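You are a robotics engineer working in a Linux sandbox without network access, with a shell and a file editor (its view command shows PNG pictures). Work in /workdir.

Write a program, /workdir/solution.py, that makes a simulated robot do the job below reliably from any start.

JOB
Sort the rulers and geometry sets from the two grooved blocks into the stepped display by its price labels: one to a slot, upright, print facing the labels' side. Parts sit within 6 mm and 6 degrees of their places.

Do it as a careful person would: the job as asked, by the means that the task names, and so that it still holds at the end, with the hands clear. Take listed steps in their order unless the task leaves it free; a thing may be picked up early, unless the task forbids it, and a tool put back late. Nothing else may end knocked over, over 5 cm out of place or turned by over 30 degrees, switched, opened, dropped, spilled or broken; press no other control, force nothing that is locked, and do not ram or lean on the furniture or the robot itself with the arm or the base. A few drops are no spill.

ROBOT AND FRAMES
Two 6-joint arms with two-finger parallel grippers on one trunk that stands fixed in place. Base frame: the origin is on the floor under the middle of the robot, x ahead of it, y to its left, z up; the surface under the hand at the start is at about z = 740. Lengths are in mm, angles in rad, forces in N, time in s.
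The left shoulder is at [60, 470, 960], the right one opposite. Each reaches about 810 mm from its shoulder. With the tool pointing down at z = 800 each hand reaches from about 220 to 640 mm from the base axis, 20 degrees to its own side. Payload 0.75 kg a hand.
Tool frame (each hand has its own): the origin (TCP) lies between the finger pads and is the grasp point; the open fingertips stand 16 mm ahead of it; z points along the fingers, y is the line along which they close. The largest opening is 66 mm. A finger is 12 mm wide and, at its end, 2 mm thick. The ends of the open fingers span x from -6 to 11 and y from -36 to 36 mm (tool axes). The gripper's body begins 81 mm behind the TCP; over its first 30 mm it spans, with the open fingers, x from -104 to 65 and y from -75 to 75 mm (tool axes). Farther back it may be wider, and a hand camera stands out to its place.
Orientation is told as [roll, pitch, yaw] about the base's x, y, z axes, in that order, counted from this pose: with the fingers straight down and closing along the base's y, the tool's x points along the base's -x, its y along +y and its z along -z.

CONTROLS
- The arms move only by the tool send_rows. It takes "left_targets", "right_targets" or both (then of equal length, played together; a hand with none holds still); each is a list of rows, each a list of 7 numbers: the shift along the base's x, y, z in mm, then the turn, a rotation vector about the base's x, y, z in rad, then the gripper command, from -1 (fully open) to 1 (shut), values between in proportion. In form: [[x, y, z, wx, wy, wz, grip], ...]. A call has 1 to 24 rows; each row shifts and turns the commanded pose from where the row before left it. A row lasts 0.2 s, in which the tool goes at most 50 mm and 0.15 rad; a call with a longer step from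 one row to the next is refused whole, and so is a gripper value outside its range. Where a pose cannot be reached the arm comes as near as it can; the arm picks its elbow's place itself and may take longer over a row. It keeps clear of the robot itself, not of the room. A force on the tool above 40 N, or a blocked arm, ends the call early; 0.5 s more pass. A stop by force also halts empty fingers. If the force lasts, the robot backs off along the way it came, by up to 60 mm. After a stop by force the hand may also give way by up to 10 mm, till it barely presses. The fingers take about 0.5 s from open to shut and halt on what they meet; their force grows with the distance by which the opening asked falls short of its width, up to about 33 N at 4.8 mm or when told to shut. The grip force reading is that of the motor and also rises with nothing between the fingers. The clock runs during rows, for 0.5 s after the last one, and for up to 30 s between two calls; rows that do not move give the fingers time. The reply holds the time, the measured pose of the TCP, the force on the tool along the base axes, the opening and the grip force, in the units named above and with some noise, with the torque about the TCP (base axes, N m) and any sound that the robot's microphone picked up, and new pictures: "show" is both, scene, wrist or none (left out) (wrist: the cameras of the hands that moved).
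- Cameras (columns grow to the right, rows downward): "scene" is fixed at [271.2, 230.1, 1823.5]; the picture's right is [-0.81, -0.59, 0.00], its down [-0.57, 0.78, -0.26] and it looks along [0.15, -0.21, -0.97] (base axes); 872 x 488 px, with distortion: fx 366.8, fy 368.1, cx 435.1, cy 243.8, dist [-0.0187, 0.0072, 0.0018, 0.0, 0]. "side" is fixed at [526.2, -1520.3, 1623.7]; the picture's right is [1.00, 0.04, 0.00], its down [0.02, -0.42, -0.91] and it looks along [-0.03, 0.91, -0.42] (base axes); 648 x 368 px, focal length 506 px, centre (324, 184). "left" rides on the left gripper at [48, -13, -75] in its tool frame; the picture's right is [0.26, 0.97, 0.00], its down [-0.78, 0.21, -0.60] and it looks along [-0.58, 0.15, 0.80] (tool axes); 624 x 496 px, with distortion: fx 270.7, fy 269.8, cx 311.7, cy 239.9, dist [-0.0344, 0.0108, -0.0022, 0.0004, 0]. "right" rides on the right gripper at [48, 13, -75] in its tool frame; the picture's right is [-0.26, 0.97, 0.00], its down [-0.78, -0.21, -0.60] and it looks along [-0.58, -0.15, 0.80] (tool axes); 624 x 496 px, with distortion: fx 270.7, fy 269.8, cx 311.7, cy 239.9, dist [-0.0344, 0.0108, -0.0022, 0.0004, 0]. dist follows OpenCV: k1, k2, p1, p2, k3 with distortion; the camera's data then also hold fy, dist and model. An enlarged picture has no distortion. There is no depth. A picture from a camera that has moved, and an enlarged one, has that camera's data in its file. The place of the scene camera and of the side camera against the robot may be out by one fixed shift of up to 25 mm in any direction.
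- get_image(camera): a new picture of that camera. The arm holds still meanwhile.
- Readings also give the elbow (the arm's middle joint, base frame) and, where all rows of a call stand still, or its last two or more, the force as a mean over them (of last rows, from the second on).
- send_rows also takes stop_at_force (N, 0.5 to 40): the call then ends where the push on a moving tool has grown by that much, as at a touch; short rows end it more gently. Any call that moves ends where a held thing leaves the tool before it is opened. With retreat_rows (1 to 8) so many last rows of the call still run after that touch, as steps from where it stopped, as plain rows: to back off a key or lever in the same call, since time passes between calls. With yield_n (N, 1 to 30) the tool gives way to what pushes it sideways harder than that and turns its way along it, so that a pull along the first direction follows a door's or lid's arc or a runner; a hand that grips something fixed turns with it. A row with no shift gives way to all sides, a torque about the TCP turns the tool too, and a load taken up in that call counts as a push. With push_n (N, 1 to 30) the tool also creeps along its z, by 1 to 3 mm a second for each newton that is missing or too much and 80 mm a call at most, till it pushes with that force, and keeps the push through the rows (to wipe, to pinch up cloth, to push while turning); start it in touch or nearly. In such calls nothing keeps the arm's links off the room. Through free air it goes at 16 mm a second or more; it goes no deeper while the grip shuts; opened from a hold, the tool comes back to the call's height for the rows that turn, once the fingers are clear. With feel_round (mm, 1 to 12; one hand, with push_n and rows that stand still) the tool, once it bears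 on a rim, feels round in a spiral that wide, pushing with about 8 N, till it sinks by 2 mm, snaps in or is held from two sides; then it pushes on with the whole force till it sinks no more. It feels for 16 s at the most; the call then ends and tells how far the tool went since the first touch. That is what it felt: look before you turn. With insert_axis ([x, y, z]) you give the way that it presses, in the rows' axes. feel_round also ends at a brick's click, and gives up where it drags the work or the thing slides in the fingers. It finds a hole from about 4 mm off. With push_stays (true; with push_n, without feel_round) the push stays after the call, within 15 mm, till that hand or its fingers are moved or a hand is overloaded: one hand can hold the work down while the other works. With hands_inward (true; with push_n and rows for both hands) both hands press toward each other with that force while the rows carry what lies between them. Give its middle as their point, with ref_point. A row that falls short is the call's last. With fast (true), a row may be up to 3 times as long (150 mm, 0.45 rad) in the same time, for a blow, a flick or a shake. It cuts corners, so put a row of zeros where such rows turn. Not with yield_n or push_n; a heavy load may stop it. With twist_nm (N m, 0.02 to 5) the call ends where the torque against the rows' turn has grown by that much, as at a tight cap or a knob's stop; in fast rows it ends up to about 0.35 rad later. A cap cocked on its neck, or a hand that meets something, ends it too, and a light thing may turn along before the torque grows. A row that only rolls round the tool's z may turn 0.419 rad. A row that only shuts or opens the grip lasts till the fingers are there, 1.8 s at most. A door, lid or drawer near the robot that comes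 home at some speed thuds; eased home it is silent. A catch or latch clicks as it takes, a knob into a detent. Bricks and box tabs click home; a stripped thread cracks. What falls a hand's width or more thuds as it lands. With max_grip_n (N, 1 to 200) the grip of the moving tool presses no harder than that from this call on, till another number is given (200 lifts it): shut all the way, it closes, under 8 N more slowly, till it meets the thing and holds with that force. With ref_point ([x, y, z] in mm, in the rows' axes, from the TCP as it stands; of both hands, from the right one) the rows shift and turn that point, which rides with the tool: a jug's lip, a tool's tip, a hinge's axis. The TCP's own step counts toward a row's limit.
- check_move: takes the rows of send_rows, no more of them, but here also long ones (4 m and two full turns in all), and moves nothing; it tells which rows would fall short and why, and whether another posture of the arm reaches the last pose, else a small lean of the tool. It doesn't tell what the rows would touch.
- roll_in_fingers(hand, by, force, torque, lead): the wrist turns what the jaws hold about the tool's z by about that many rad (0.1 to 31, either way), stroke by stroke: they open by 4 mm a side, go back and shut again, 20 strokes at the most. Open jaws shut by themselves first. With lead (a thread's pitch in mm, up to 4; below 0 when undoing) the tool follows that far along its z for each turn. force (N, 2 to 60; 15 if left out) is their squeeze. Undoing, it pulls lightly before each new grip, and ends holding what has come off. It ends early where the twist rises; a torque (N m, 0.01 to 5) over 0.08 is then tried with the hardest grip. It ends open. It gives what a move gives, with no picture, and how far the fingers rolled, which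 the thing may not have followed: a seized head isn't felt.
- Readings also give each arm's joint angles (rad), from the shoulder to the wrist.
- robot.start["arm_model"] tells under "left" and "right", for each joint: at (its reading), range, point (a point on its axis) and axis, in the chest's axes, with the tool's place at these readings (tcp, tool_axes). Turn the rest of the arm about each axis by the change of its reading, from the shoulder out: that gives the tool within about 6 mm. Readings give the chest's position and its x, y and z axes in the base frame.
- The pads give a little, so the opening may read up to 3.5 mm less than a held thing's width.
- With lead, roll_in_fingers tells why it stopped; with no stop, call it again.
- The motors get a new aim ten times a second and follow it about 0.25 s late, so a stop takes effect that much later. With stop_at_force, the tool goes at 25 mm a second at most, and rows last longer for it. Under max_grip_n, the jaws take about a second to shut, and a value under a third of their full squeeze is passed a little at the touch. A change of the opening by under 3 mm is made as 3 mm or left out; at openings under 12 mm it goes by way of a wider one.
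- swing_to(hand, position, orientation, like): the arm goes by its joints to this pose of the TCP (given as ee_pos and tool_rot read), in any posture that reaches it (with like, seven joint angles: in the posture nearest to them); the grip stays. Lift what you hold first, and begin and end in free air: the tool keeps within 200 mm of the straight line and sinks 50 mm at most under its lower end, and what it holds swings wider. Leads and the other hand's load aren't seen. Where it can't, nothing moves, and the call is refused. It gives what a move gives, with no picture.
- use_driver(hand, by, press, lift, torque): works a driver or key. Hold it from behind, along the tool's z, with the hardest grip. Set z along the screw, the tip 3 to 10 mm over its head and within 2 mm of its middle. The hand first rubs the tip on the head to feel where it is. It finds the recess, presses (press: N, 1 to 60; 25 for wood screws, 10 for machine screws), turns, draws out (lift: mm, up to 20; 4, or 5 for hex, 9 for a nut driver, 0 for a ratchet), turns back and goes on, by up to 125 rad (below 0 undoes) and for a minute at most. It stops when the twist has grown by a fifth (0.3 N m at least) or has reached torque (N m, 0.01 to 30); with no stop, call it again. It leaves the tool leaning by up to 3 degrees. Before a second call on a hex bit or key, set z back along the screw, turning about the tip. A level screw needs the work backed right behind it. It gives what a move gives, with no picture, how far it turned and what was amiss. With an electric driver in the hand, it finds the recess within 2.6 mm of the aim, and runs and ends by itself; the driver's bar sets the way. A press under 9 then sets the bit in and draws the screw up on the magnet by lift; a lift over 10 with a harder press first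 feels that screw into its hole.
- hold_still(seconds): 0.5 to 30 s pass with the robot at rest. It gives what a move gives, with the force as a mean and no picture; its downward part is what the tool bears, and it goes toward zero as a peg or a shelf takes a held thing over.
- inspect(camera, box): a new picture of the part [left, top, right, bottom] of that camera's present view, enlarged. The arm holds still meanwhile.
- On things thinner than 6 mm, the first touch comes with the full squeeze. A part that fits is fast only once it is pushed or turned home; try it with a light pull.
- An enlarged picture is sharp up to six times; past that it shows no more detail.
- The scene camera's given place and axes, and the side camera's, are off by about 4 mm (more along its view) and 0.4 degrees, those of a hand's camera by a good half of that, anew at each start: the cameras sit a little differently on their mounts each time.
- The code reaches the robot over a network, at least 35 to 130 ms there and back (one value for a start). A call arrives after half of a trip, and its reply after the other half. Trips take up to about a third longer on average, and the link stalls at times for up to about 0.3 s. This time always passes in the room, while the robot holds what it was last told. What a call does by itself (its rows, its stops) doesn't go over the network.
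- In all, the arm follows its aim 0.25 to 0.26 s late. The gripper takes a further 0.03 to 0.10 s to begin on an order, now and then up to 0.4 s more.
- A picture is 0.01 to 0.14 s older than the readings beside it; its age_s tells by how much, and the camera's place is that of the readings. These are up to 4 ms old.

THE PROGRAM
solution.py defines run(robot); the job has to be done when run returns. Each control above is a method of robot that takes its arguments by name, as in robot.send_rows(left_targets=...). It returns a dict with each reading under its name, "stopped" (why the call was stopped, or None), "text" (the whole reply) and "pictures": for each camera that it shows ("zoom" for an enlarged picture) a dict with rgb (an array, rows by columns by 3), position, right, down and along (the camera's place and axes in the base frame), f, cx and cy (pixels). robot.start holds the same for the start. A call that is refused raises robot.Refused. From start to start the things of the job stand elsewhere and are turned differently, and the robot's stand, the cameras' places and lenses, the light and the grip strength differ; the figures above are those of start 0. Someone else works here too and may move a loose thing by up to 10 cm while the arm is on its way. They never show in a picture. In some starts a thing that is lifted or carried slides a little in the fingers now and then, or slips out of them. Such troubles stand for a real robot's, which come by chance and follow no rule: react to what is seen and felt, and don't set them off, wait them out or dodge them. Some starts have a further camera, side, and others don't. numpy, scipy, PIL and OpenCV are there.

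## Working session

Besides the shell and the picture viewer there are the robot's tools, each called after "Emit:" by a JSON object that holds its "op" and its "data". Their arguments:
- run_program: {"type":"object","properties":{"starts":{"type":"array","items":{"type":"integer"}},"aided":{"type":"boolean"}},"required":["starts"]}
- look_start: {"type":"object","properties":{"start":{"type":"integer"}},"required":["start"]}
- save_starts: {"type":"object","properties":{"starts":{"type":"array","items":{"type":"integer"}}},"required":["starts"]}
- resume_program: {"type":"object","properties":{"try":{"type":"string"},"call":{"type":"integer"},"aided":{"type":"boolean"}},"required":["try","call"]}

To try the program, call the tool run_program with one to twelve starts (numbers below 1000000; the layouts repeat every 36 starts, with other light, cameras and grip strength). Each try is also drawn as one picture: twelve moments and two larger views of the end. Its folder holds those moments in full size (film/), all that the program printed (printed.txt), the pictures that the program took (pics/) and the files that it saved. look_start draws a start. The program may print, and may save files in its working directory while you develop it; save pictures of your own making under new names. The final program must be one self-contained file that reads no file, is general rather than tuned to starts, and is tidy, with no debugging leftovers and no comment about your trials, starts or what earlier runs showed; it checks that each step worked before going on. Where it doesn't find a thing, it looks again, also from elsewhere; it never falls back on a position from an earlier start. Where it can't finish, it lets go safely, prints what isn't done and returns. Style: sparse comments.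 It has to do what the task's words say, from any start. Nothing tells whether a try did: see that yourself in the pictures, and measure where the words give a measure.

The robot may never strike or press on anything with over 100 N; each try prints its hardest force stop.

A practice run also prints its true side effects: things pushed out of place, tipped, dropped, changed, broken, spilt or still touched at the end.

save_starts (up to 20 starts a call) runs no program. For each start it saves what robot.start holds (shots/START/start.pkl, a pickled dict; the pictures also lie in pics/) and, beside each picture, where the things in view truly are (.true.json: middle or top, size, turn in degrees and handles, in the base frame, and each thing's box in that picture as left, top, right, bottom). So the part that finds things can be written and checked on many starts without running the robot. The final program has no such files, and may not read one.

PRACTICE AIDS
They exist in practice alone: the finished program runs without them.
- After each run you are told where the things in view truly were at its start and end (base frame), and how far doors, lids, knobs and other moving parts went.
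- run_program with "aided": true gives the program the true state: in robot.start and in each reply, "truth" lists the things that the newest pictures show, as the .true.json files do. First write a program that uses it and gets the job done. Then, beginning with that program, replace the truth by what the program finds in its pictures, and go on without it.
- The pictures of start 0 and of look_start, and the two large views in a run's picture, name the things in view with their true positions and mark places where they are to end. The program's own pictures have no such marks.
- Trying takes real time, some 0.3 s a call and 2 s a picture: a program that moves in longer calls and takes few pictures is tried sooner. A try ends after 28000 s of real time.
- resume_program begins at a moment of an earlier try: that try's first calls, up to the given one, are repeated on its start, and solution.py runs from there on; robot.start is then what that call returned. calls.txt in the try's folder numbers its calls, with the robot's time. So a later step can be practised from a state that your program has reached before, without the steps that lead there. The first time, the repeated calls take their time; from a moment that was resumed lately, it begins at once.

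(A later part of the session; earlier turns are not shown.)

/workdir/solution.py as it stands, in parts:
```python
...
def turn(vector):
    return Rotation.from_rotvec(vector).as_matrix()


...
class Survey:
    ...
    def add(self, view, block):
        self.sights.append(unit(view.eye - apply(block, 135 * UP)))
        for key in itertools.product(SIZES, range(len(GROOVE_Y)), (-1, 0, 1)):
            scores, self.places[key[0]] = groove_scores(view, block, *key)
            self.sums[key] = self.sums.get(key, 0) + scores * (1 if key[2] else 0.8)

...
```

Emit:
{"op": "run_program", "data": {"starts": [417968,324766,49478,553505,204140,819594,447035,517663,270817,640584,297094], "aided": false}}

```text
start 417968: the program ran to its end; ended at 1537 s after 988 calls; force stops 0; side effects: none; picture: runs/028_start417968/film.png
truly, at the start (base frame, mm): stepped display middle [539.0, 59.0, 788.0], turned -98.0 degrees; long ruler middle [665.0, -269.0, 867.0], turned -120.0 degrees; short ruler middle [615.0, -248.0, 842.0], turned -120.0 degrees; long ruler middle [562.0, -345.0, 867.0], turned -120.0 degrees; short ruler middle [472.0, -288.0, 842.0], turned 60.0 degrees; violet ruler middle [518.0, -210.0, 848.0], turned -120.0 degrees; geometry set middle [614.0, -350.0, 855.0], turned -120.0 degrees; long ruler middle [561.0, 343.0, 867.0], turned -94.0 degrees; short ruler middle [505.0, 317.0, 842.0], turned -94.0 degrees; violet ruler middle [565.0, 423.0, 848.0], turned -94.0 degrees; geometry set middle [553.0, -247.0, 855.0], turned 60.0 degrees; long ruler middle [514.0, 421.0, 867.0], turned 86.0 degrees; short ruler middle [408.0, 424.0, 842.0], turned -94.0 degrees; violet ruler middle [402.0, 329.0, 848.0], turned 86.0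 degrees; geometry set middle [452.0, 341.0, 855.0], turned -94.0 degrees; grooved block middle [477.0, 369.0, 762.0], turned -94.0 degrees
truly, at the end (base frame, mm): stepped display middle [505.0, 66.0, 788.0], turned -87.0 degrees; long ruler middle [519.0, 207.0, 896.0], turned -87.0 degrees; short ruler middle [564.0, 134.0, 886.0], turned -87.0 degrees; long ruler middle [435.0, 202.0, 866.0], turned -88.0 degrees; short ruler middle [480.0, 130.0, 856.0], turned -87.0 degrees; violet ruler middle [529.0, 56.0, 877.0], turned -86.0 degrees; geometry set middle [532.0, -49.0, 884.0], turned -87.0 degrees; long ruler middle [558.0, 208.0, 911.0], turned -87.0 degrees; short ruler middle [438.0, 127.0, 841.0], turned -87.0 degrees; violet ruler middle [483.0, 54.0, 862.0], turned -87.0 degrees; geometry set middle [574.0, -45.0, 899.0], turned -87.0 degrees; long ruler middle [474.0, 205.0, 881.0], turned -87.0 degrees; short ruler middle [522.0, 130.0, 871.0], turned -87.0 degrees; violet ruler middle [571.0, 57.0, 892.0], turned -87.0 degrees; geometry set middle [491.0, -52.0, 869.0], turned -87.0 degrees
14 of 14 slots are filled.

start 324766: the program ran to its end; ended at 1427 s after 883 calls; force stops 0; side effects: none; picture: runs/028_start324766/film.png
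truly, at the start (base frame, mm): stepped display middle [493.0, 64.0, 788.0], turned -97.0 degrees; long ruler middle [515.0, -265.0, 867.0], turned -111.0 degrees; short ruler middle [462.0, -252.0, 842.0], turned -111.0 degrees; long ruler middle [424.0, -355.0, 867.0], turned -111.0 degrees; short ruler middle [327.0, -312.0, 842.0], turned 69.0 degrees; violet ruler middle [360.0, -228.0, 848.0], turned -111.0 degrees; geometry set middle [476.0, -352.0, 855.0], turned -111.0 degrees; long ruler middle [462.0, 369.0, 867.0], turned -88.0 degrees; short ruler middle [409.0, 337.0, 842.0], turned -88.0 degrees; violet ruler middle [458.0, 449.0, 848.0], turned -88.0 degrees; geometry set middle [400.0, -260.0, 855.0], turned 69.0 degrees; long ruler middle [407.0, 442.0, 867.0], turned 92.0 degrees; short ruler middle [302.0, 433.0, 842.0], turned -88.0 degrees; violet ruler middle [305.0, 338.0, 848.0], turned 92.0 degrees; geometry set middle [354.0, 355.0, 855.0], turned -88.0 degrees; grooved block middle [412.0, -291.0, 762.0], turned -111.0 degrees
truly, at the end (base frame, mm): stepped display middle [493.0, 64.0, 788.0], turned -97.0 degrees; long ruler middle [575.0, 196.0, 911.0], turned -97.0 degrees; short ruler middle [521.0, 125.0, 871.0], turned -96.0 degrees; long ruler middle [447.0, 210.0, 866.0], turned -97.0 degrees; short ruler middle [562.0, 121.0, 886.0], turned -96.0 degrees; violet ruler middle [556.0, 44.0, 892.0], turned -97.0 degrees; geometry set middle [542.0, -59.0, 899.0], turned -97.0 degrees; long ruler middle [488.0, 205.0, 881.0], turned -96.0 degrees; short ruler middle [436.0, 136.0, 841.0], turned -97.0 degrees; violet ruler middle [471.0, 55.0, 862.0], turned -96.0 degrees; geometry set middle [459.0, -49.0, 869.0], turned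 -97.0 degrees; long ruler middle [529.0, 200.0, 896.0], turned -96.0 degrees; short ruler middle [479.0, 131.0, 856.0], turned -97.0 degrees; violet ruler middle [515.0, 49.0, 877.0], turned -97.0 degrees; geometry set middle [501.0, -53.0, 884.0], turned -97.0 degrees
Not seen again after it was put in: the violet ruler in step 4.
14 of 14 slots are filled.

start 49478: the program ran to its end; ended at 1640 s after 1030 calls; force stops 0; side effects: none; picture: runs/028_start49478/film.png
truly, at the start (base frame, mm): stepped display middle [563.0, 65.0, 788.0], turned -101.0 degrees; long ruler middle [624.0, -217.0, 867.0], turned -95.0 degrees; short ruler middle [569.0, -219.0, 842.0], turned -95.0 degrees; long ruler middle [561.0, -329.0, 867.0], turned -95.0 degrees; short ruler middle [456.0, -314.0, 842.0], turned 85.0 degrees; violet ruler middle [465.0, -225.0, 848.0], turned -95.0 degrees; geometry set middle [611.0, -312.0, 855.0], turned -95.0 degrees; long ruler middle [551.0, 364.0, 867.0], turned -100.0 degrees; short ruler middle [492.0, 344.0, 842.0], turned -100.0 degrees; violet ruler middle [563.0, 443.0, 848.0], turned -100.0 degrees; geometry set middle [512.0, -244.0, 855.0], turned 85.0 degrees; long ruler middle [513.0, 447.0, 867.0], turned 80.0 degrees; short ruler middle [408.0, 461.0, 842.0], turned -100.0 degrees; violet ruler middle [391.0, 367.0, 848.0], turned 80.0 degrees; geometry set middle [442.0, 373.0, 855.0], turned -100.0 degrees; header board middle [540.0, -857.0, 871.0], turned -82.0 degrees
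truly, at the end (base frame, mm): stepped display middle [526.0, 69.0, 788.0], turned -82.0 degrees; long ruler middle [530.0, 211.0, 896.0], turned -82.0 degrees; short ruler middle [496.0, 130.0, 856.0], turned -82.0 degrees; long ruler middle [569.0, 216.0, 911.0], turned -82.0 degrees; short ruler middle [454.0, 125.0, 841.0], turned -82.0 degrees; violet ruler middle [551.0, 60.0, 877.0], turned -82.0 degrees; geometry set middle [563.0, -44.0, 884.0], turned -82.0 degrees; long ruler middle [444.0, 200.0, 866.0], turned -82.0 degrees; short ruler middle [581.0, 141.0, 886.0], turned -82.0 degrees; violet ruler middle [506.0, 55.0, 862.0], turned -82.0 degrees; geometry set middle [604.0, -38.0, 899.0], turned -82.0 degrees; long ruler middle [486.0, 204.0, 881.0], turned -82.0 degrees; short ruler middle [538.0, 135.0, 871.0], turned -82.0 degrees; violet ruler middle [592.0, 67.0, 892.0], turned -82.0 degrees; geometry set middle [521.0, -49.0, 869.0], turned -82.0 degrees
14 of 14 slots are filled.

start 553505: the program ran to its end; ended at 1568 s after 1025 calls; force stops 0; side effects: none; picture: runs/028_start553505/film.png
truly, at the start (base frame, mm): stepped display middle [505.0, 71.0, 788.0], turned -90.0 degrees; long ruler middle [562.0, -278.0, 867.0], turned -120.0 degrees; short ruler middle [512.0, -257.0, 842.0], turned -120.0 degrees; long ruler middle [458.0, -353.0, 867.0], turned -120.0 degrees; short ruler middle [369.0, -295.0, 842.0], turned 60.0 degrees; violet ruler middle [415.0, -217.0, 848.0], turned -120.0 degrees; geometry set middle [510.0, -359.0, 855.0], turned -120.0 degrees; long ruler middle [496.0, 430.0, 867.0], turned -82.0 degrees; short ruler middle [446.0, 392.0, 842.0], turned -82.0 degrees;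 violet ruler middle [483.0, 509.0, 848.0], turned -82.0 degrees; geometry set middle [450.0, -255.0, 855.0], turned 60.0 degrees; long ruler middle [434.0, 497.0, 867.0], turned 98.0 degrees; short ruler middle [330.0, 477.0, 842.0], turned -82.0 degrees; violet ruler middle [343.0, 383.0, 848.0], turned 98.0 degrees; geometry set middle [390.0, 405.0, 855.0], turned -82.0 degrees; grooved block middle [408.0, 438.0, 762.0], turned -82.0 degrees
truly, at the end (base frame, mm): stepped display middle [505.0, 71.0, 788.0], turned -90.0 degrees; long ruler middle [528.0, 210.0, 896.0], turned -91.0 degrees; short ruler middle [443.0, 136.0, 841.0], turned -90.0 degrees; long ruler middle [485.0, 211.0, 881.0], turned -90.0 degrees; short ruler middle [568.0, 135.0, 886.0], turned -91.0 degrees; violet ruler middle [526.0, 59.0, 877.0], turned -90.0 degrees; geometry set middle [567.0, -47.0, 899.0], turned -90.0 degrees; long ruler middle [443.0, 212.0, 866.0], turned -90.0 degrees; short ruler middle [484.0, 136.0, 856.0], turned -90.0 degrees; violet ruler middle [483.0, 59.0, 862.0], turned -90.0 degrees; geometry set middle [525.0, -45.0, 884.0], turned -90.0 degrees; long ruler middle [569.0, 210.0, 911.0], turned -90.0 degrees; short ruler middle [529.0, 135.0, 871.0], turned -90.0 degrees; violet ruler middle [570.0, 57.0, 892.0], turned -90.0 degrees; geometry set middle [482.0, -44.0, 869.0], turned -91.0 degrees
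14 of 14 slots are filled.

start 204140: the program ran to its end; ended at 1524 s after 1017 calls; force stops 0; side effects: none; picture: runs/028_start204140/film.png
truly, at the start (base frame, mm): stepped display middle [485.0, 67.0, 788.0], turned -87.0 degrees; long ruler middle [576.0, -205.0, 867.0], turned -93.0 degrees; short ruler middle [522.0, -208.0, 842.0], turned -93.0 degrees; long ruler middle [517.0, -318.0, 867.0], turned -93.0 degrees; short ruler middle [412.0, -307.0, 842.0], turned 87.0 degrees; violet ruler middle [418.0, -217.0, 848.0], turned -93.0 degrees; geometry set middle [566.0, -300.0, 855.0], turned -93.0 degrees; long ruler middle [484.0, 440.0, 867.0], turned -75.0 degrees; short ruler middle [440.0, 397.0, 842.0], turned -75.0 degrees; violet ruler middle [462.0, 517.0, 848.0], turned -75.0 degrees; geometry set middle [466.0, -235.0, 855.0], turned 87.0 degrees; long ruler middle [415.0, 499.0, 867.0], turned 105.0 degrees; short ruler middle [314.0, 467.0, 842.0], turned -75.0 degrees; violet ruler middle [338.0, 376.0, 848.0], turned 105.0 degrees; geometry set middle [382.0, 403.0, 855.0], turned -75.0 degrees; grooved block middle [487.0, -261.0, 762.0], turned -93.0 degrees
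truly, at the end (base frame, mm): stepped display middle [485.0, 67.0, 788.0], turned -87.0 degrees; long ruler middle [498.0, 207.0, 896.0], turned -87.0 degrees; short ruler middle [420.0, 128.0, 841.0], turned -87.0 degrees; long ruler middle [415.0, 202.0, 866.0], turned -87.0 degrees; short ruler middle [459.0, 130.0, 856.0], turned -87.0 degrees; violet ruler middle [548.0, 59.0, 892.0], turned -87.0 degrees; geometry set middle [554.0, -46.0, 899.0], turned -87.0 degrees; long ruler middle [455.0, 206.0, 881.0], turned -86.0 degrees; short ruler middle [501.0, 132.0, 871.0], turned -87.0 degrees; violet ruler middle [464.0, 54.0, 862.0], turned -87.0 degrees; geometry set middle [470.0, -51.0, 869.0], turned -87.0 degrees; long ruler middle [539.0, 209.0, 911.0], turned -86.0 degrees; short ruler middle [543.0, 135.0, 886.0], turned -87.0 degrees; violet ruler middle [505.0, 55.0, 877.0], turned -87.0 degrees; geometry set middle [512.0, -49.0, 884.0], turned -87.0 degrees
14 of 14 slots are filled.

start 819594: the program ran to its end; ended at 1406 s after 914 calls; force stops 0; side effects: none; picture: runs/028_start819594/film.png
truly, at the start (base frame, mm): stepped display middle [404.0, 27.0, 788.0], turned 95.0 degrees; long ruler middle [531.0, -210.0, 867.0], turned -73.0 degrees; short ruler middle [481.0, -233.0, 842.0], turned -73.0 degrees; long ruler middle [515.0, -338.0, 867.0], turned -73.0 degrees; short ruler middle [412.0, -363.0, 842.0], turned 107.0 degrees; violet ruler middle [387.0, -277.0, 848.0], turned -73.0 degrees; geometry set middle [554.0, -304.0, 855.0], turned -73.0 degrees; long ruler middle [543.0, 327.0, 867.0], turned -83.0 degrees; short ruler middle [493.0, 291.0, 842.0], turned -83.0 degrees; violet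 ruler middle [532.0, 407.0, 848.0], turned -83.0 degrees; geometry set middle [438.0, -277.0, 855.0], turned 107.0 degrees; long ruler middle [483.0, 396.0, 867.0], turned 97.0 degrees; short ruler middle [378.0, 378.0, 842.0], turned -83.0 degrees; violet ruler middle [390.0, 284.0, 848.0], turned 97.0 degrees; geometry set middle [437.0, 305.0, 855.0], turned -83.0 degrees; header board middle [440.0, -907.0, 871.0], turned -82.0 degrees
truly, at the end (base frame, mm): stepped display middle [404.0, 27.0, 788.0], turned 95.0 degrees; long ruler middle [435.0, -112.0, 881.0], turned 95.0 degrees; short ruler middle [389.0, -40.0, 871.0], turned 95.0 degrees; long ruler middle [476.0, -109.0, 866.0], turned 95.0 degrees; short ruler middle [473.0, -33.0, 841.0], turned 95.0 degrees; violet ruler middle [382.0, 36.0, 877.0], turned 95.0 degrees; geometry set middle [332.0, 137.0, 899.0], turned 95.0 degrees; long ruler middle [354.0, -118.0, 911.0], turned 95.0 degrees; short ruler middle [430.0, -35.0, 856.0], turned 95.0 degrees; violet ruler middle [341.0, 34.0, 892.0], turned 95.0 degrees; geometry set middle [373.0, 139.0, 884.0], turned 95.0 degrees; long ruler middle [396.0, -114.0, 896.0], turned 95.0 degrees; short ruler middle [347.0, -42.0, 886.0], turned 95.0 degrees; violet ruler middle [424.0, 41.0, 862.0], turned 95.0 degrees; geometry set middle [416.0, 145.0, 869.0], turned 95.0 degrees
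14 of 14 slots are filled.

start 447035: the program ran to its end; ended at 1490 s after 915 calls; force stops 0; side effects: none; picture: runs/028_start447035/film.png
truly, at the start (base frame, mm): stepped display middle [453.0, 22.0, 788.0], turned -99.0 degrees; long ruler middle [569.0, -256.0, 867.0], turned -65.0 degrees; short ruler middle [523.0, -285.0, 842.0], turned -65.0 degrees; long ruler middle [571.0, -384.0, 867.0], turned -65.0 degrees; short ruler middle [473.0, -424.0, 842.0], turned 115.0 degrees; violet ruler middle [436.0, -342.0, 848.0], turned -65.0 degrees; geometry set middle [606.0, -345.0, 855.0], turned -65.0 degrees; long ruler middle [581.0, 333.0, 867.0], turned -85.0 degrees; short ruler middle [530.0, 298.0, 842.0], turned -85.0 degrees; violet ruler middle [572.0, 413.0, 848.0], turned -85.0 degrees; geometry set middle [487.0, -335.0, 855.0], turned 115.0 degrees; long ruler middle [522.0, 403.0, 867.0], turned 95.0 degrees; short ruler middle [417.0, 388.0, 842.0], turned -85.0 degrees; violet ruler middle [427.0, 293.0, 848.0], turned 95.0 degrees; geometry set middle [474.0, 313.0, 855.0], turned -85.0 degrees; grooved block middle [517.0, -348.0, 762.0], turned -65.0 degrees
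truly, at the end (base frame, mm): stepped display middle [453.0, 22.0, 788.0], turned -99.0 degrees; long ruler middle [411.0, 171.0, 866.0], turned -99.0 degrees; short ruler middle [402.0, 95.0, 841.0], turned -99.0 degrees; long ruler middle [541.0, 150.0, 911.0], turned -99.0 degrees; short ruler middle [526.0, 75.0, 886.0], turned -99.0 degrees; violet ruler middle [511.0, 0.0, 892.0], turned -99.0 degrees; geometry set middle [458.0, -97.0, 884.0], turned -99.0 degrees; long ruler middle [496.0, 156.0, 896.0], turned -99.0 degrees; short ruler middle [441.0, 89.0, 856.0], turned -99.0 degrees; violet ruler middle [431.0, 14.0, 862.0], turned -99.0 degrees; geometry set middle [497.0, -102.0, 899.0], turned -99.0 degrees; long ruler middle [455.0, 164.0, 881.0], turned -99.0 degrees; short ruler middle [484.0, 82.0, 871.0], turned -99.0 degrees; violet ruler middle [472.0, 6.0, 877.0], turned -99.0 degrees; geometry set middle [414.0, -89.0, 869.0], turned -100.0 degrees
14 of 14 slots are filled.

start 517663: the program ran to its end; ended at 1780 s after 1166 calls; force stops 0; side effects: none; picture: runs/028_start517663/film.png
truly, at the start (base frame, mm): stepped display middle [474.0, 71.0, 788.0], turned -96.0 degrees; long ruler middle [613.0, -216.0, 867.0], turned -76.0 degrees; short ruler middle [563.0, -236.0, 842.0], turned -76.0 degrees; long ruler middle [592.0, -342.0, 867.0], turned -76.0 degrees; short ruler middle [488.0, -364.0, 842.0], turned 104.0 degrees; violet ruler middle [466.0, -276.0, 848.0], turned -76.0 degrees; geometry set middle [633.0, -310.0, 855.0], turned -76.0 degrees; long ruler middle [624.0, 394.0, 867.0], turned -94.0 degrees; short ruler middle [568.0, 368.0, 842.0], turned -94.0 degrees; violet ruler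 middle [628.0, 474.0, 848.0], turned -94.0 degrees; geometry set middle [517.0, -279.0, 855.0], turned 104.0 degrees; long ruler middle [578.0, 473.0, 867.0], turned 86.0 degrees; short ruler middle [472.0, 475.0, 842.0], turned -94.0 degrees; violet ruler middle [465.0, 381.0, 848.0], turned 86.0 degrees; geometry set middle [515.0, 392.0, 855.0], turned -94.0 degrees; header board middle [490.0, -857.0, 871.0], turned -82.0 degrees
truly, at the end (base frame, mm): stepped display middle [474.0, 71.0, 788.0], turned -96.0 degrees; long ruler middle [510.0, 207.0, 896.0], turned -96.0 degrees; short ruler middle [541.0, 129.0, 886.0], turned -96.0 degrees; long ruler middle [427.0, 217.0, 866.0], turned -96.0 degrees; short ruler middle [458.0, 138.0, 856.0], turned -96.0 degrees; violet ruler middle [492.0, 58.0, 877.0], turned -96.0 degrees; geometry set middle [527.0, -52.0, 899.0], turned -96.0 degrees; long ruler middle [551.0, 204.0, 911.0], turned -96.0 degrees; short ruler middle [418.0, 142.0, 841.0], turned -96.0 degrees; violet ruler middle [454.0, 62.0, 862.0], turned -96.0 degrees; geometry set middle [443.0, -43.0, 869.0], turned -96.0 degrees; long ruler middle [466.0, 213.0, 881.0], turned -96.0 degrees; short ruler middle [500.0, 133.0, 871.0], turned -96.0 degrees; violet ruler middle [535.0, 52.0, 892.0], turned -96.0 degrees; geometry set middle [483.0, -47.0, 884.0], turned -96.0 degrees
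14 of 14 slots are filled.

start 270817: the program ran to its end; ended at 1396 s after 907 calls; force stops 0; side effects: none; picture: runs/028_start270817/film.png
truly, at the start (base frame, mm): stepped display middle [493.0, 27.0, 788.0], turned -87.0 degrees; long ruler middle [603.0, -322.0, 867.0], turned -108.0 degrees; short ruler middle [550.0, -312.0, 842.0], turned -108.0 degrees; long ruler middle [518.0, -417.0, 867.0], turned -108.0 degrees; short ruler middle [418.0, -380.0, 842.0], turned 72.0 degrees; violet ruler middle [447.0, -294.0, 848.0], turned -108.0 degrees; geometry set middle [569.0, -412.0, 855.0], turned -108.0 degrees; long ruler middle [568.0, 330.0, 867.0], turned -93.0 degrees; short ruler middle [513.0, 303.0, 842.0], turned -93.0 degrees; violet ruler middle [571.0, 410.0, 848.0], turned -93.0 degrees; geometry set middle [489.0, -324.0, 855.0], turned 72.0 degrees; long ruler middle [521.0, 408.0, 867.0], turned 87.0 degrees; short ruler middle [414.0, 409.0, 842.0], turned -93.0 degrees; violet ruler middle [410.0, 314.0, 848.0], turned 87.0 degrees; geometry set middle [459.0, 326.0, 855.0], turned -93.0 degrees; grooved block middle [502.0, -354.0, 762.0], turned -108.0 degrees
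truly, at the end (base frame, mm): stepped display middle [493.0, 27.0, 788.0], turned -87.0 degrees; long ruler middle [507.0, 168.0, 896.0], turned -87.0 degrees; short ruler middle [550.0, 96.0, 886.0], turned -87.0 degrees; long ruler middle [423.0, 163.0, 866.0], turned -87.0 degrees; short ruler middle [469.0, 90.0, 856.0], turned -87.0 degrees; violet ruler middle [513.0, 17.0, 877.0], turned -87.0 degrees; geometry set middle [520.0, -88.0, 884.0], turned -87.0 degrees; long ruler middle [546.0, 172.0, 911.0], turned -87.0 degrees; short ruler middle [424.0, 88.0, 841.0], turned -87.0 degrees; violet ruler middle [473.0, 13.0, 862.0], turned -87.0 degrees; geometry set middle [479.0, -90.0, 869.0], turned -87.0 degrees; long ruler middle [462.0, 167.0, 881.0], turned -87.0 degrees; short ruler middle [511.0, 92.0, 871.0], turned -87.0 degrees; violet ruler middle [557.0, 20.0, 892.0], turned -87.0 degrees; geometry set middle [560.0, -86.0, 899.0], turned -87.0 degrees
14 of 14 slots are filled.

start 640584: the program ran to its end; ended at 1635 s after 1090 calls; force stops 0; side effects: none; picture: runs/028_start640584/film.png
truly, at the start (base frame, mm): stepped display middle [573.0, 28.0, 788.0], turned -88.0 degrees; long ruler middle [521.0, -232.0, 867.0], turned -65.0 degrees; short ruler middle [475.0, -261.0, 842.0], turned -65.0 degrees; long ruler middle [523.0, -360.0, 867.0], turned -65.0 degrees; short ruler middle [425.0, -400.0, 842.0], turned 115.0 degrees; violet ruler middle [387.0, -318.0, 848.0], turned -65.0 degrees; geometry set middle [557.0, -321.0, 855.0], turned -65.0 degrees; long ruler middle [497.0, 335.0, 867.0], turned -85.0 degrees; short ruler middle [445.0, 301.0, 842.0], turned -85.0 degrees; violet ruler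 middle [488.0, 415.0, 848.0], turned -85.0 degrees; geometry set middle [438.0, -311.0, 855.0], turned 115.0 degrees; long ruler middle [438.0, 405.0, 867.0], turned 95.0 degrees; short ruler middle [333.0, 391.0, 842.0], turned -85.0 degrees; violet ruler middle [342.0, 297.0, 848.0], turned 95.0 degrees; geometry set middle [389.0, 316.0, 855.0], turned -85.0 degrees; grooved block middle [469.0, -325.0, 762.0], turned -65.0 degrees
truly, at the end (base frame, mm): stepped display middle [542.0, 50.0, 788.0], turned -65.0 degrees; long ruler middle [425.0, 151.0, 866.0], turned -65.0 degrees; short ruler middle [457.0, 82.0, 841.0], turned -65.0 degrees; long ruler middle [464.0, 168.0, 881.0], turned -65.0 degrees; short ruler middle [534.0, 117.0, 871.0], turned -65.0 degrees; violet ruler middle [566.0, 48.0, 877.0], turned -65.0 degrees; geometry set middle [572.0, -65.0, 869.0], turned -65.0 degrees; long ruler middle [502.0, 185.0, 896.0], turned -65.0 degrees; short ruler middle [493.0, 99.0, 856.0], turned -65.0 degrees; violet ruler middle [527.0, 31.0, 862.0], turned -65.0 degrees; geometry set middle [609.0, -47.0, 884.0], turned -65.0 degrees; long ruler middle [538.0, 203.0, 911.0], turned -65.0 degrees; short ruler middle [571.0, 135.0, 886.0], turned -65.0 degrees; violet ruler middle [603.0, 66.0, 892.0], turned -65.0 degrees; geometry set middle [648.0, -29.0, 899.0], turned -65.0 degrees
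14 of 14 slots are filled.

start 297094: the program ran to its end; ended at 1513 s after 1050 calls; force stops 0; side effects: none; picture: runs/028_start297094/film.png
truly, at the start (base frame, mm): stepped display middle [458.0, 159.0, 788.0], turned -179.0 degrees; long ruler middle [457.0, -122.0, 867.0], turned -60.0 degrees; short ruler middle [413.0, -155.0, 842.0], turned -60.0 degrees; long ruler middle [470.0, -249.0, 867.0], turned -60.0 degrees; short ruler middle [375.0, -297.0, 842.0], turned 120.0 degrees; violet ruler middle [331.0, -219.0, 848.0], turned -60.0 degrees; geometry set middle [501.0, -208.0, 855.0], turned -60.0 degrees; long ruler middle [524.0, 404.0, 867.0], turned -70.0 degrees; short ruler middle [484.0, 357.0, 842.0], turned -70.0 degrees; violet ruler middle [495.0, 478.0, 848.0], turned -70.0 degrees; geometry set middle [381.0, -208.0, 855.0], turned 120.0 degrees; long ruler middle [449.0, 456.0, 867.0], turned 110.0 degrees; short ruler middle [352.0, 414.0, 842.0], turned -70.0 degrees; violet ruler middle [386.0, 325.0, 848.0], turned 110.0 degrees; geometry set middle [426.0, 357.0, 855.0], turned -70.0 degrees; grooved block middle [413.0, -218.0, 762.0], turned -60.0 degrees
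truly, at the end (base frame, mm): stepped display middle [458.0, 159.0, 788.0], turned -179.0 degrees; long ruler middle [599.0, 99.0, 911.0], turned -179.0 degrees; short ruler middle [523.0, 95.0, 886.0], turned -179.0 degrees; long ruler middle [597.0, 141.0, 896.0], turned -179.0 degrees; short ruler middle [521.0, 141.0, 871.0], turned -179.0 degrees; violet ruler middle [446.0, 96.0, 892.0], turned -179.0 degrees; geometry set middle [341.0, 135.0, 884.0], turned -179.0 degrees; long ruler middle [596.0, 226.0, 866.0], turned -179.0 degrees; short ruler middle [520.0, 181.0, 856.0], turned -179.0 degrees; violet ruler middle [444.0, 180.0, 862.0], turned -179.0 degrees; geometry set middle [342.0, 94.0, 899.0], turned -179.0 degrees; long ruler middle [598.0, 183.0, 881.0], turned -179.0 degrees; short ruler middle [520.0, 221.0, 841.0], turned -179.0 degrees; violet ruler middle [445.0, 138.0, 877.0], turned -179.0 degrees; geometry set middle [342.0, 178.0, 869.0], turned -179.0 degrees
Not seen again after it was put in: the geometry set in step 3.
14 of 14 slots are filled.
```

```bash
cd /workdir && cat > dev/chk28.py <<'EOF'
import numpy as np
# display start | display end | items in the order l s l s v g l s v g l s v g
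END={
417968:"539 59 -98|505 66 -87|519 207 896 -87;564 134 886 -87;435 202 866 -88;480 130 856 -87;529 56 877 -86;532 -49 884 -87;558 208 911 -87;438 127 841 -87;483 54 862 -87;574 -45 899 -87;474 205 881 -87;522 130 871 -87;571 57 892 -87;491 -52 869 -87",
324766:"493 64 -97|493 64 -97|575 196 911 -97;521 125 871 -96;447 210 866 -97;562 121 886 -96;556 44 892 -97;542 -59 899 -97;488 205 881 -96;436 136 841 -97;471 55 862 -96;459 -49 869 -97;529 200 896 -96;479 131 856 -97;515 49 877 -97;501 -53 884 -97",
49478:"563 65 -101|526 69 -82|530 211 896 -82;496 130 856 -82;569 216 911 -82;454 125 841 -82;551 60 877 -82;563 -44 884 -82;444 200 866 -82;581 141 886 -82;506 55 862 -82;604 -38 899 -82;486 204 881 -82;538 135 871 -82;592 67 892 -82;521 -49 869 -82",
553505:"505 71 -90|505 71 -90|528 210 896 -91;443 136 841 -90;485 211 881 -90;568 135 886 -91;526 59 877 -90;567 -47 899 -90;443 212 866 -90;484 136 856 -90;483 59 862 -90;525 -45 884 -90;569 210 911 -90;529 135 871 -90;570 57 892 -90;482 -44 869 -91",
204140:"485 67 -87|485 67 -87|498 207 896 -87;420 128 841 -87;415 202 866 -87;459 130 856 -87;548 59 892 -87;554 -46 899 -87;455 206 881 -86;501 132 871 -87;464 54 862 -87;470 -51 869 -87;539 209 911 -86;543 135 886 -87;505 55 877 -87;512 -49 884 -87",
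819594:"404 27 95|404 27 95|435 -112 881 95;389 -40 871 95;476 -109 866 95;473 -33 841 95;382 36 877 95;332 137 899 95;354 -118 911 95;430 -35 856 95;341 34 892 95;373 139 884 95;396 -114 896 95;347 -42 886 95;424 41 862 95;416 145 869 95",
447035:"453 22 -99|453 22 -99|411 171 866 -99;402 95 841 -99;541 150 911 -99;526 75 886 -99;511 0 892 -99;458 -97 884 -99;496 156 896 -99;441 89 856 -99;431 14 862 -99;497 -102 899 -99;455 164 881 -99;484 82 871 -99;472 6 877 -99;414 -89 869 -100",
517663:"474 71 -96|474 71 -96|510 207 896 -96;541 129 886 -96;427 217 866 -96;458 138 856 -96;492 58 877 -96;527 -52 899 -96;551 204 911 -96;418 142 841 -96;454 62 862 -96;443 -43 869 -96;466 213 881 -96;500 133 871 -96;535 52 892 -96;483 -47 884 -96",
270817:"493 27 -87|493 27 -87|507 168 896 -87;550 96 886 -87;423 163 866 -87;469 90 856 -87;513 17 877 -87;520 -88 884 -87;546 172 911 -87;424 88 841 -87;473 13 862 -87;479 -90 869 -87;462 167 881 -87;511 92 871 -87;557 20 892 -87;560 -86 899 -87",
640584:"573 28 -88|542 50 -65|425 151 866 -65;457 82 841 -65;464 168 881 -65;534 117 871 -65;566 48 877 -65;572 -65 869 -65;502 185 896 -65;493 99 856 -65;527 31 862 -65;609 -47 884 -65;538 203 911 -65;571 135 886 -65;603 66 892 -65;648 -29 899 -65",
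297094:"458 159 -179|458 159 -179|599 99 911 -179;523 95 886 -179;597 141 896 -179;521 141 871 -179;446 96 892 -179;341 135 884 -179;596 226 866 -179;520 181 856 -179;444 180 862 -179;342 94 899 -179;598 183 881 -179;520 221 841 -179;445 138 877 -179;342 178 869 -179"}
U=dict(l=-140,s=-64,v=12,g=116); H=dict(l=236,s=186,v=198,g=212); V=np.array([-63,-21,21,63]); Z=np.array([52,67,82,97])
for n,t in END.items():
    d0,d,items=t.split('|'); x0,y0,a0=map(float,d0.split()); x,y,a=map(float,d.split()); c,s=np.cos(np.radians(a)),np.sin(np.radians(a)); off=[];turn=[];slots=set()
    for k,i in zip('lslsvglsvglsvg',items.split(';')):
        X,Y,z,w=map(float,i.split()); u,v=c*(X-x)+s*(Y-y),-s*(X-x)+c*(Y-y); r=np.abs(V-v).argmin()
        off.append(np.linalg.norm([u-U[k],v-V[r],z-(740+Z[r]-44+H[k]/2)])); turn.append(abs((w-a+180)%360-180)); slots.add((k,r))
    print(n,'distinct slots',len(slots),'worst offset %.1f mm'%max(off),'worst turn',max(turn),'display moved %.0f mm %.0f deg'%(np.hypot(x-x0,y-y0),abs(a-a0)))
EOF
python3 dev/chk28.py; cmp solution.py dev/final_024.py && echo same
```

```text
417968 distinct slots 14 worst offset 2.8 mm worst turn 1.0 display moved 35 mm 11 deg
324766 distinct slots 14 worst offset 2.7 mm worst turn 1.0 display moved 0 mm 0 deg
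49478 distinct slots 14 worst offset 2.7 mm worst turn 0.0 display moved 37 mm 19 deg
553505 distinct slots 14 worst offset 3.0 mm worst turn 1.0 display moved 0 mm 0 deg
204140 distinct slots 14 worst offset 1.9 mm worst turn 1.0 display moved 0 mm 0 deg
819594 distinct slots 14 worst offset 3.6 mm worst turn 0.0 display moved 0 mm 0 deg
447035 distinct slots 14 worst offset 3.9 mm worst turn 1.0 display moved 0 mm 0 deg
517663 distinct slots 14 worst offset 2.7 mm worst turn 0.0 display moved 0 mm 0 deg
270817 distinct slots 14 worst offset 3.2 mm worst turn 0.0 display moved 0 mm 0 deg
640584 distinct slots 14 worst offset 2.9 mm worst turn 0.0 display moved 38 mm 23 deg
297094 distinct slots 14 worst offset 2.3 mm worst turn 0.0 display moved 0 mm 0 deg
same
```

View /workdir/runs/028_start324766/film.png

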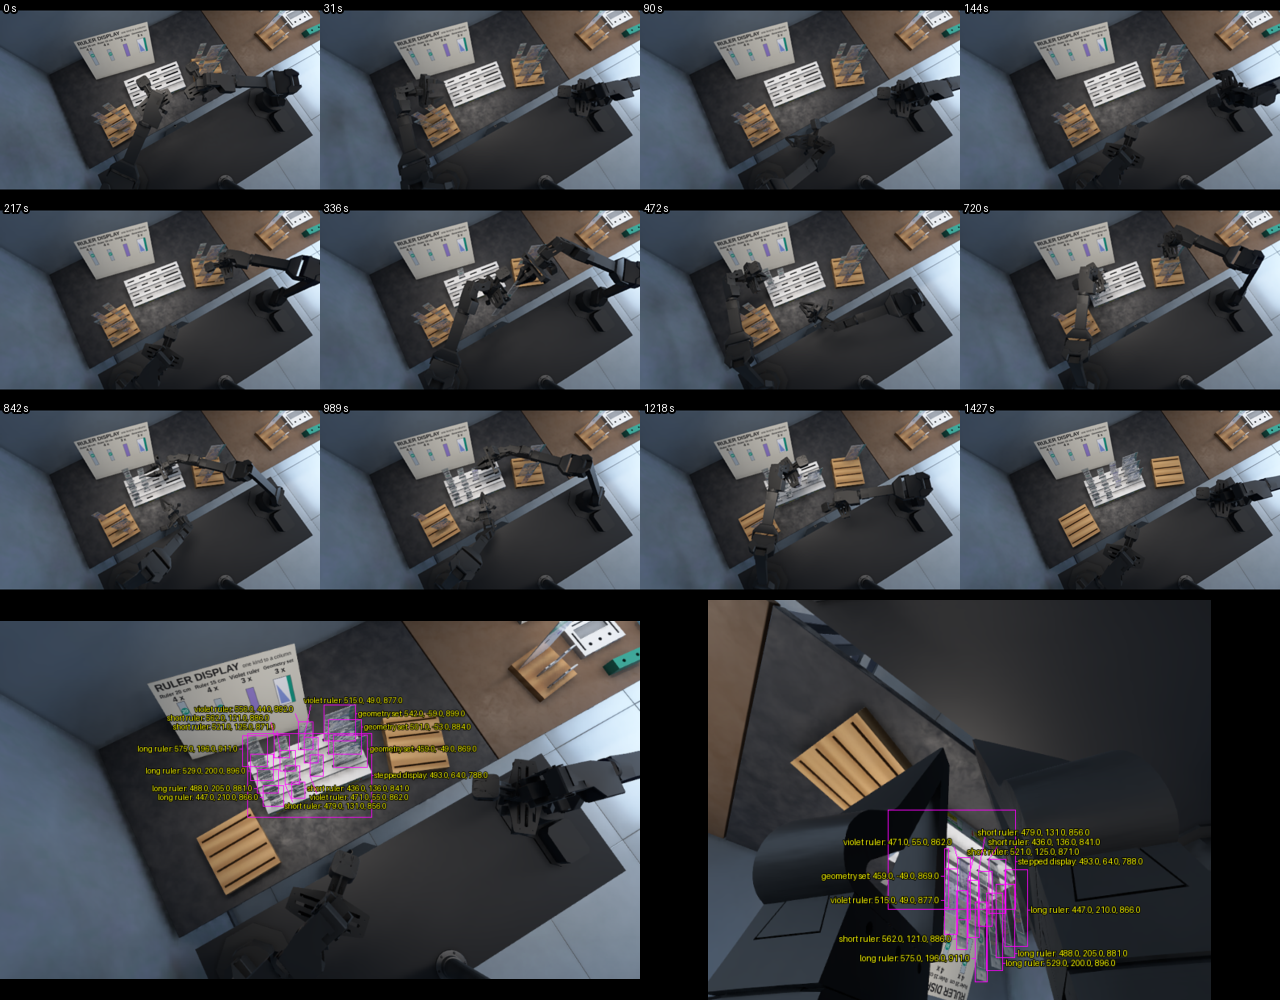

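View /workdir/runs/028_start297094/film.png

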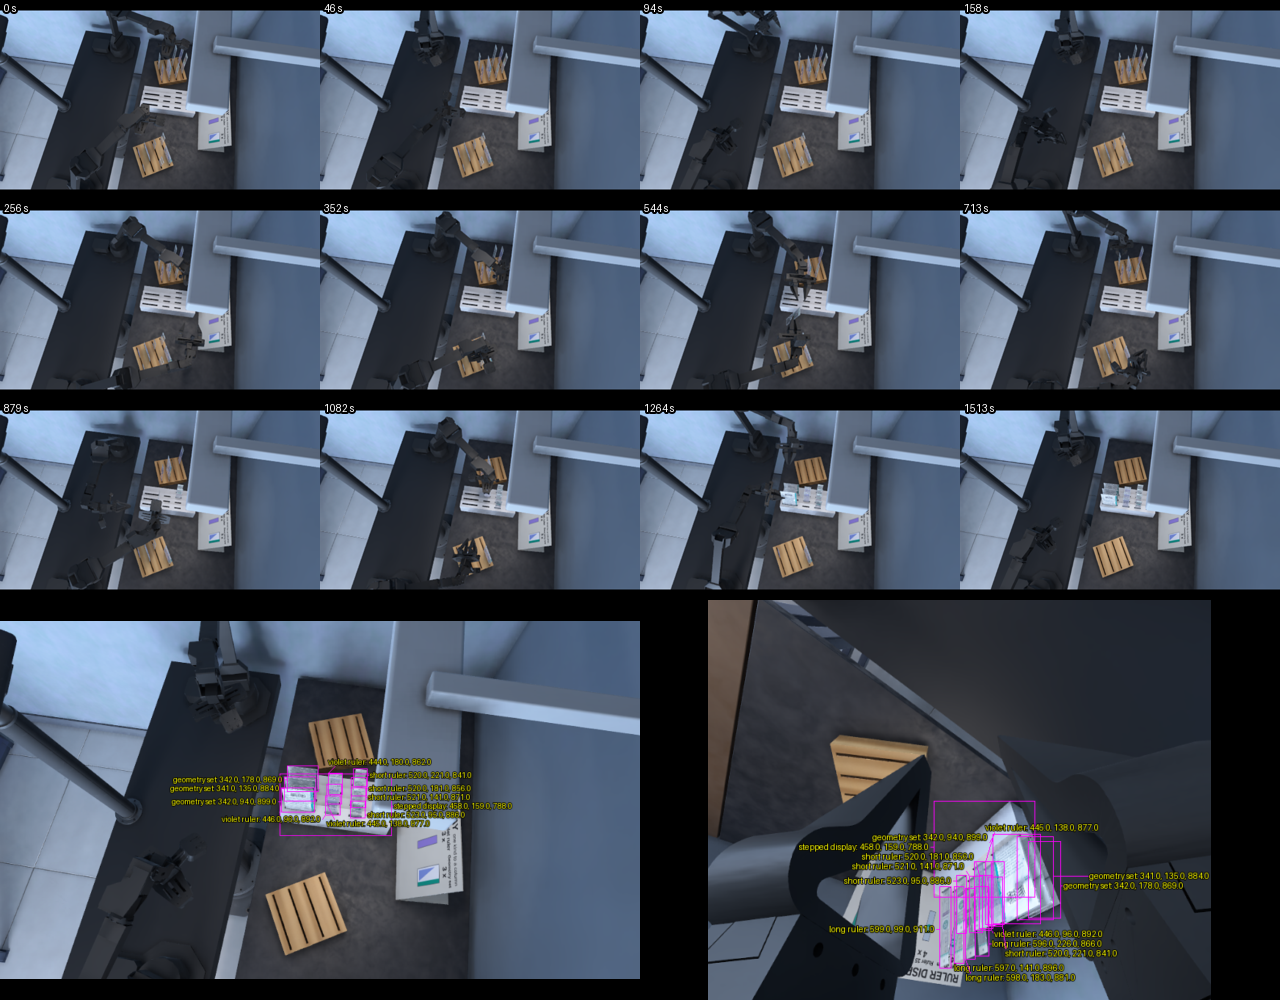

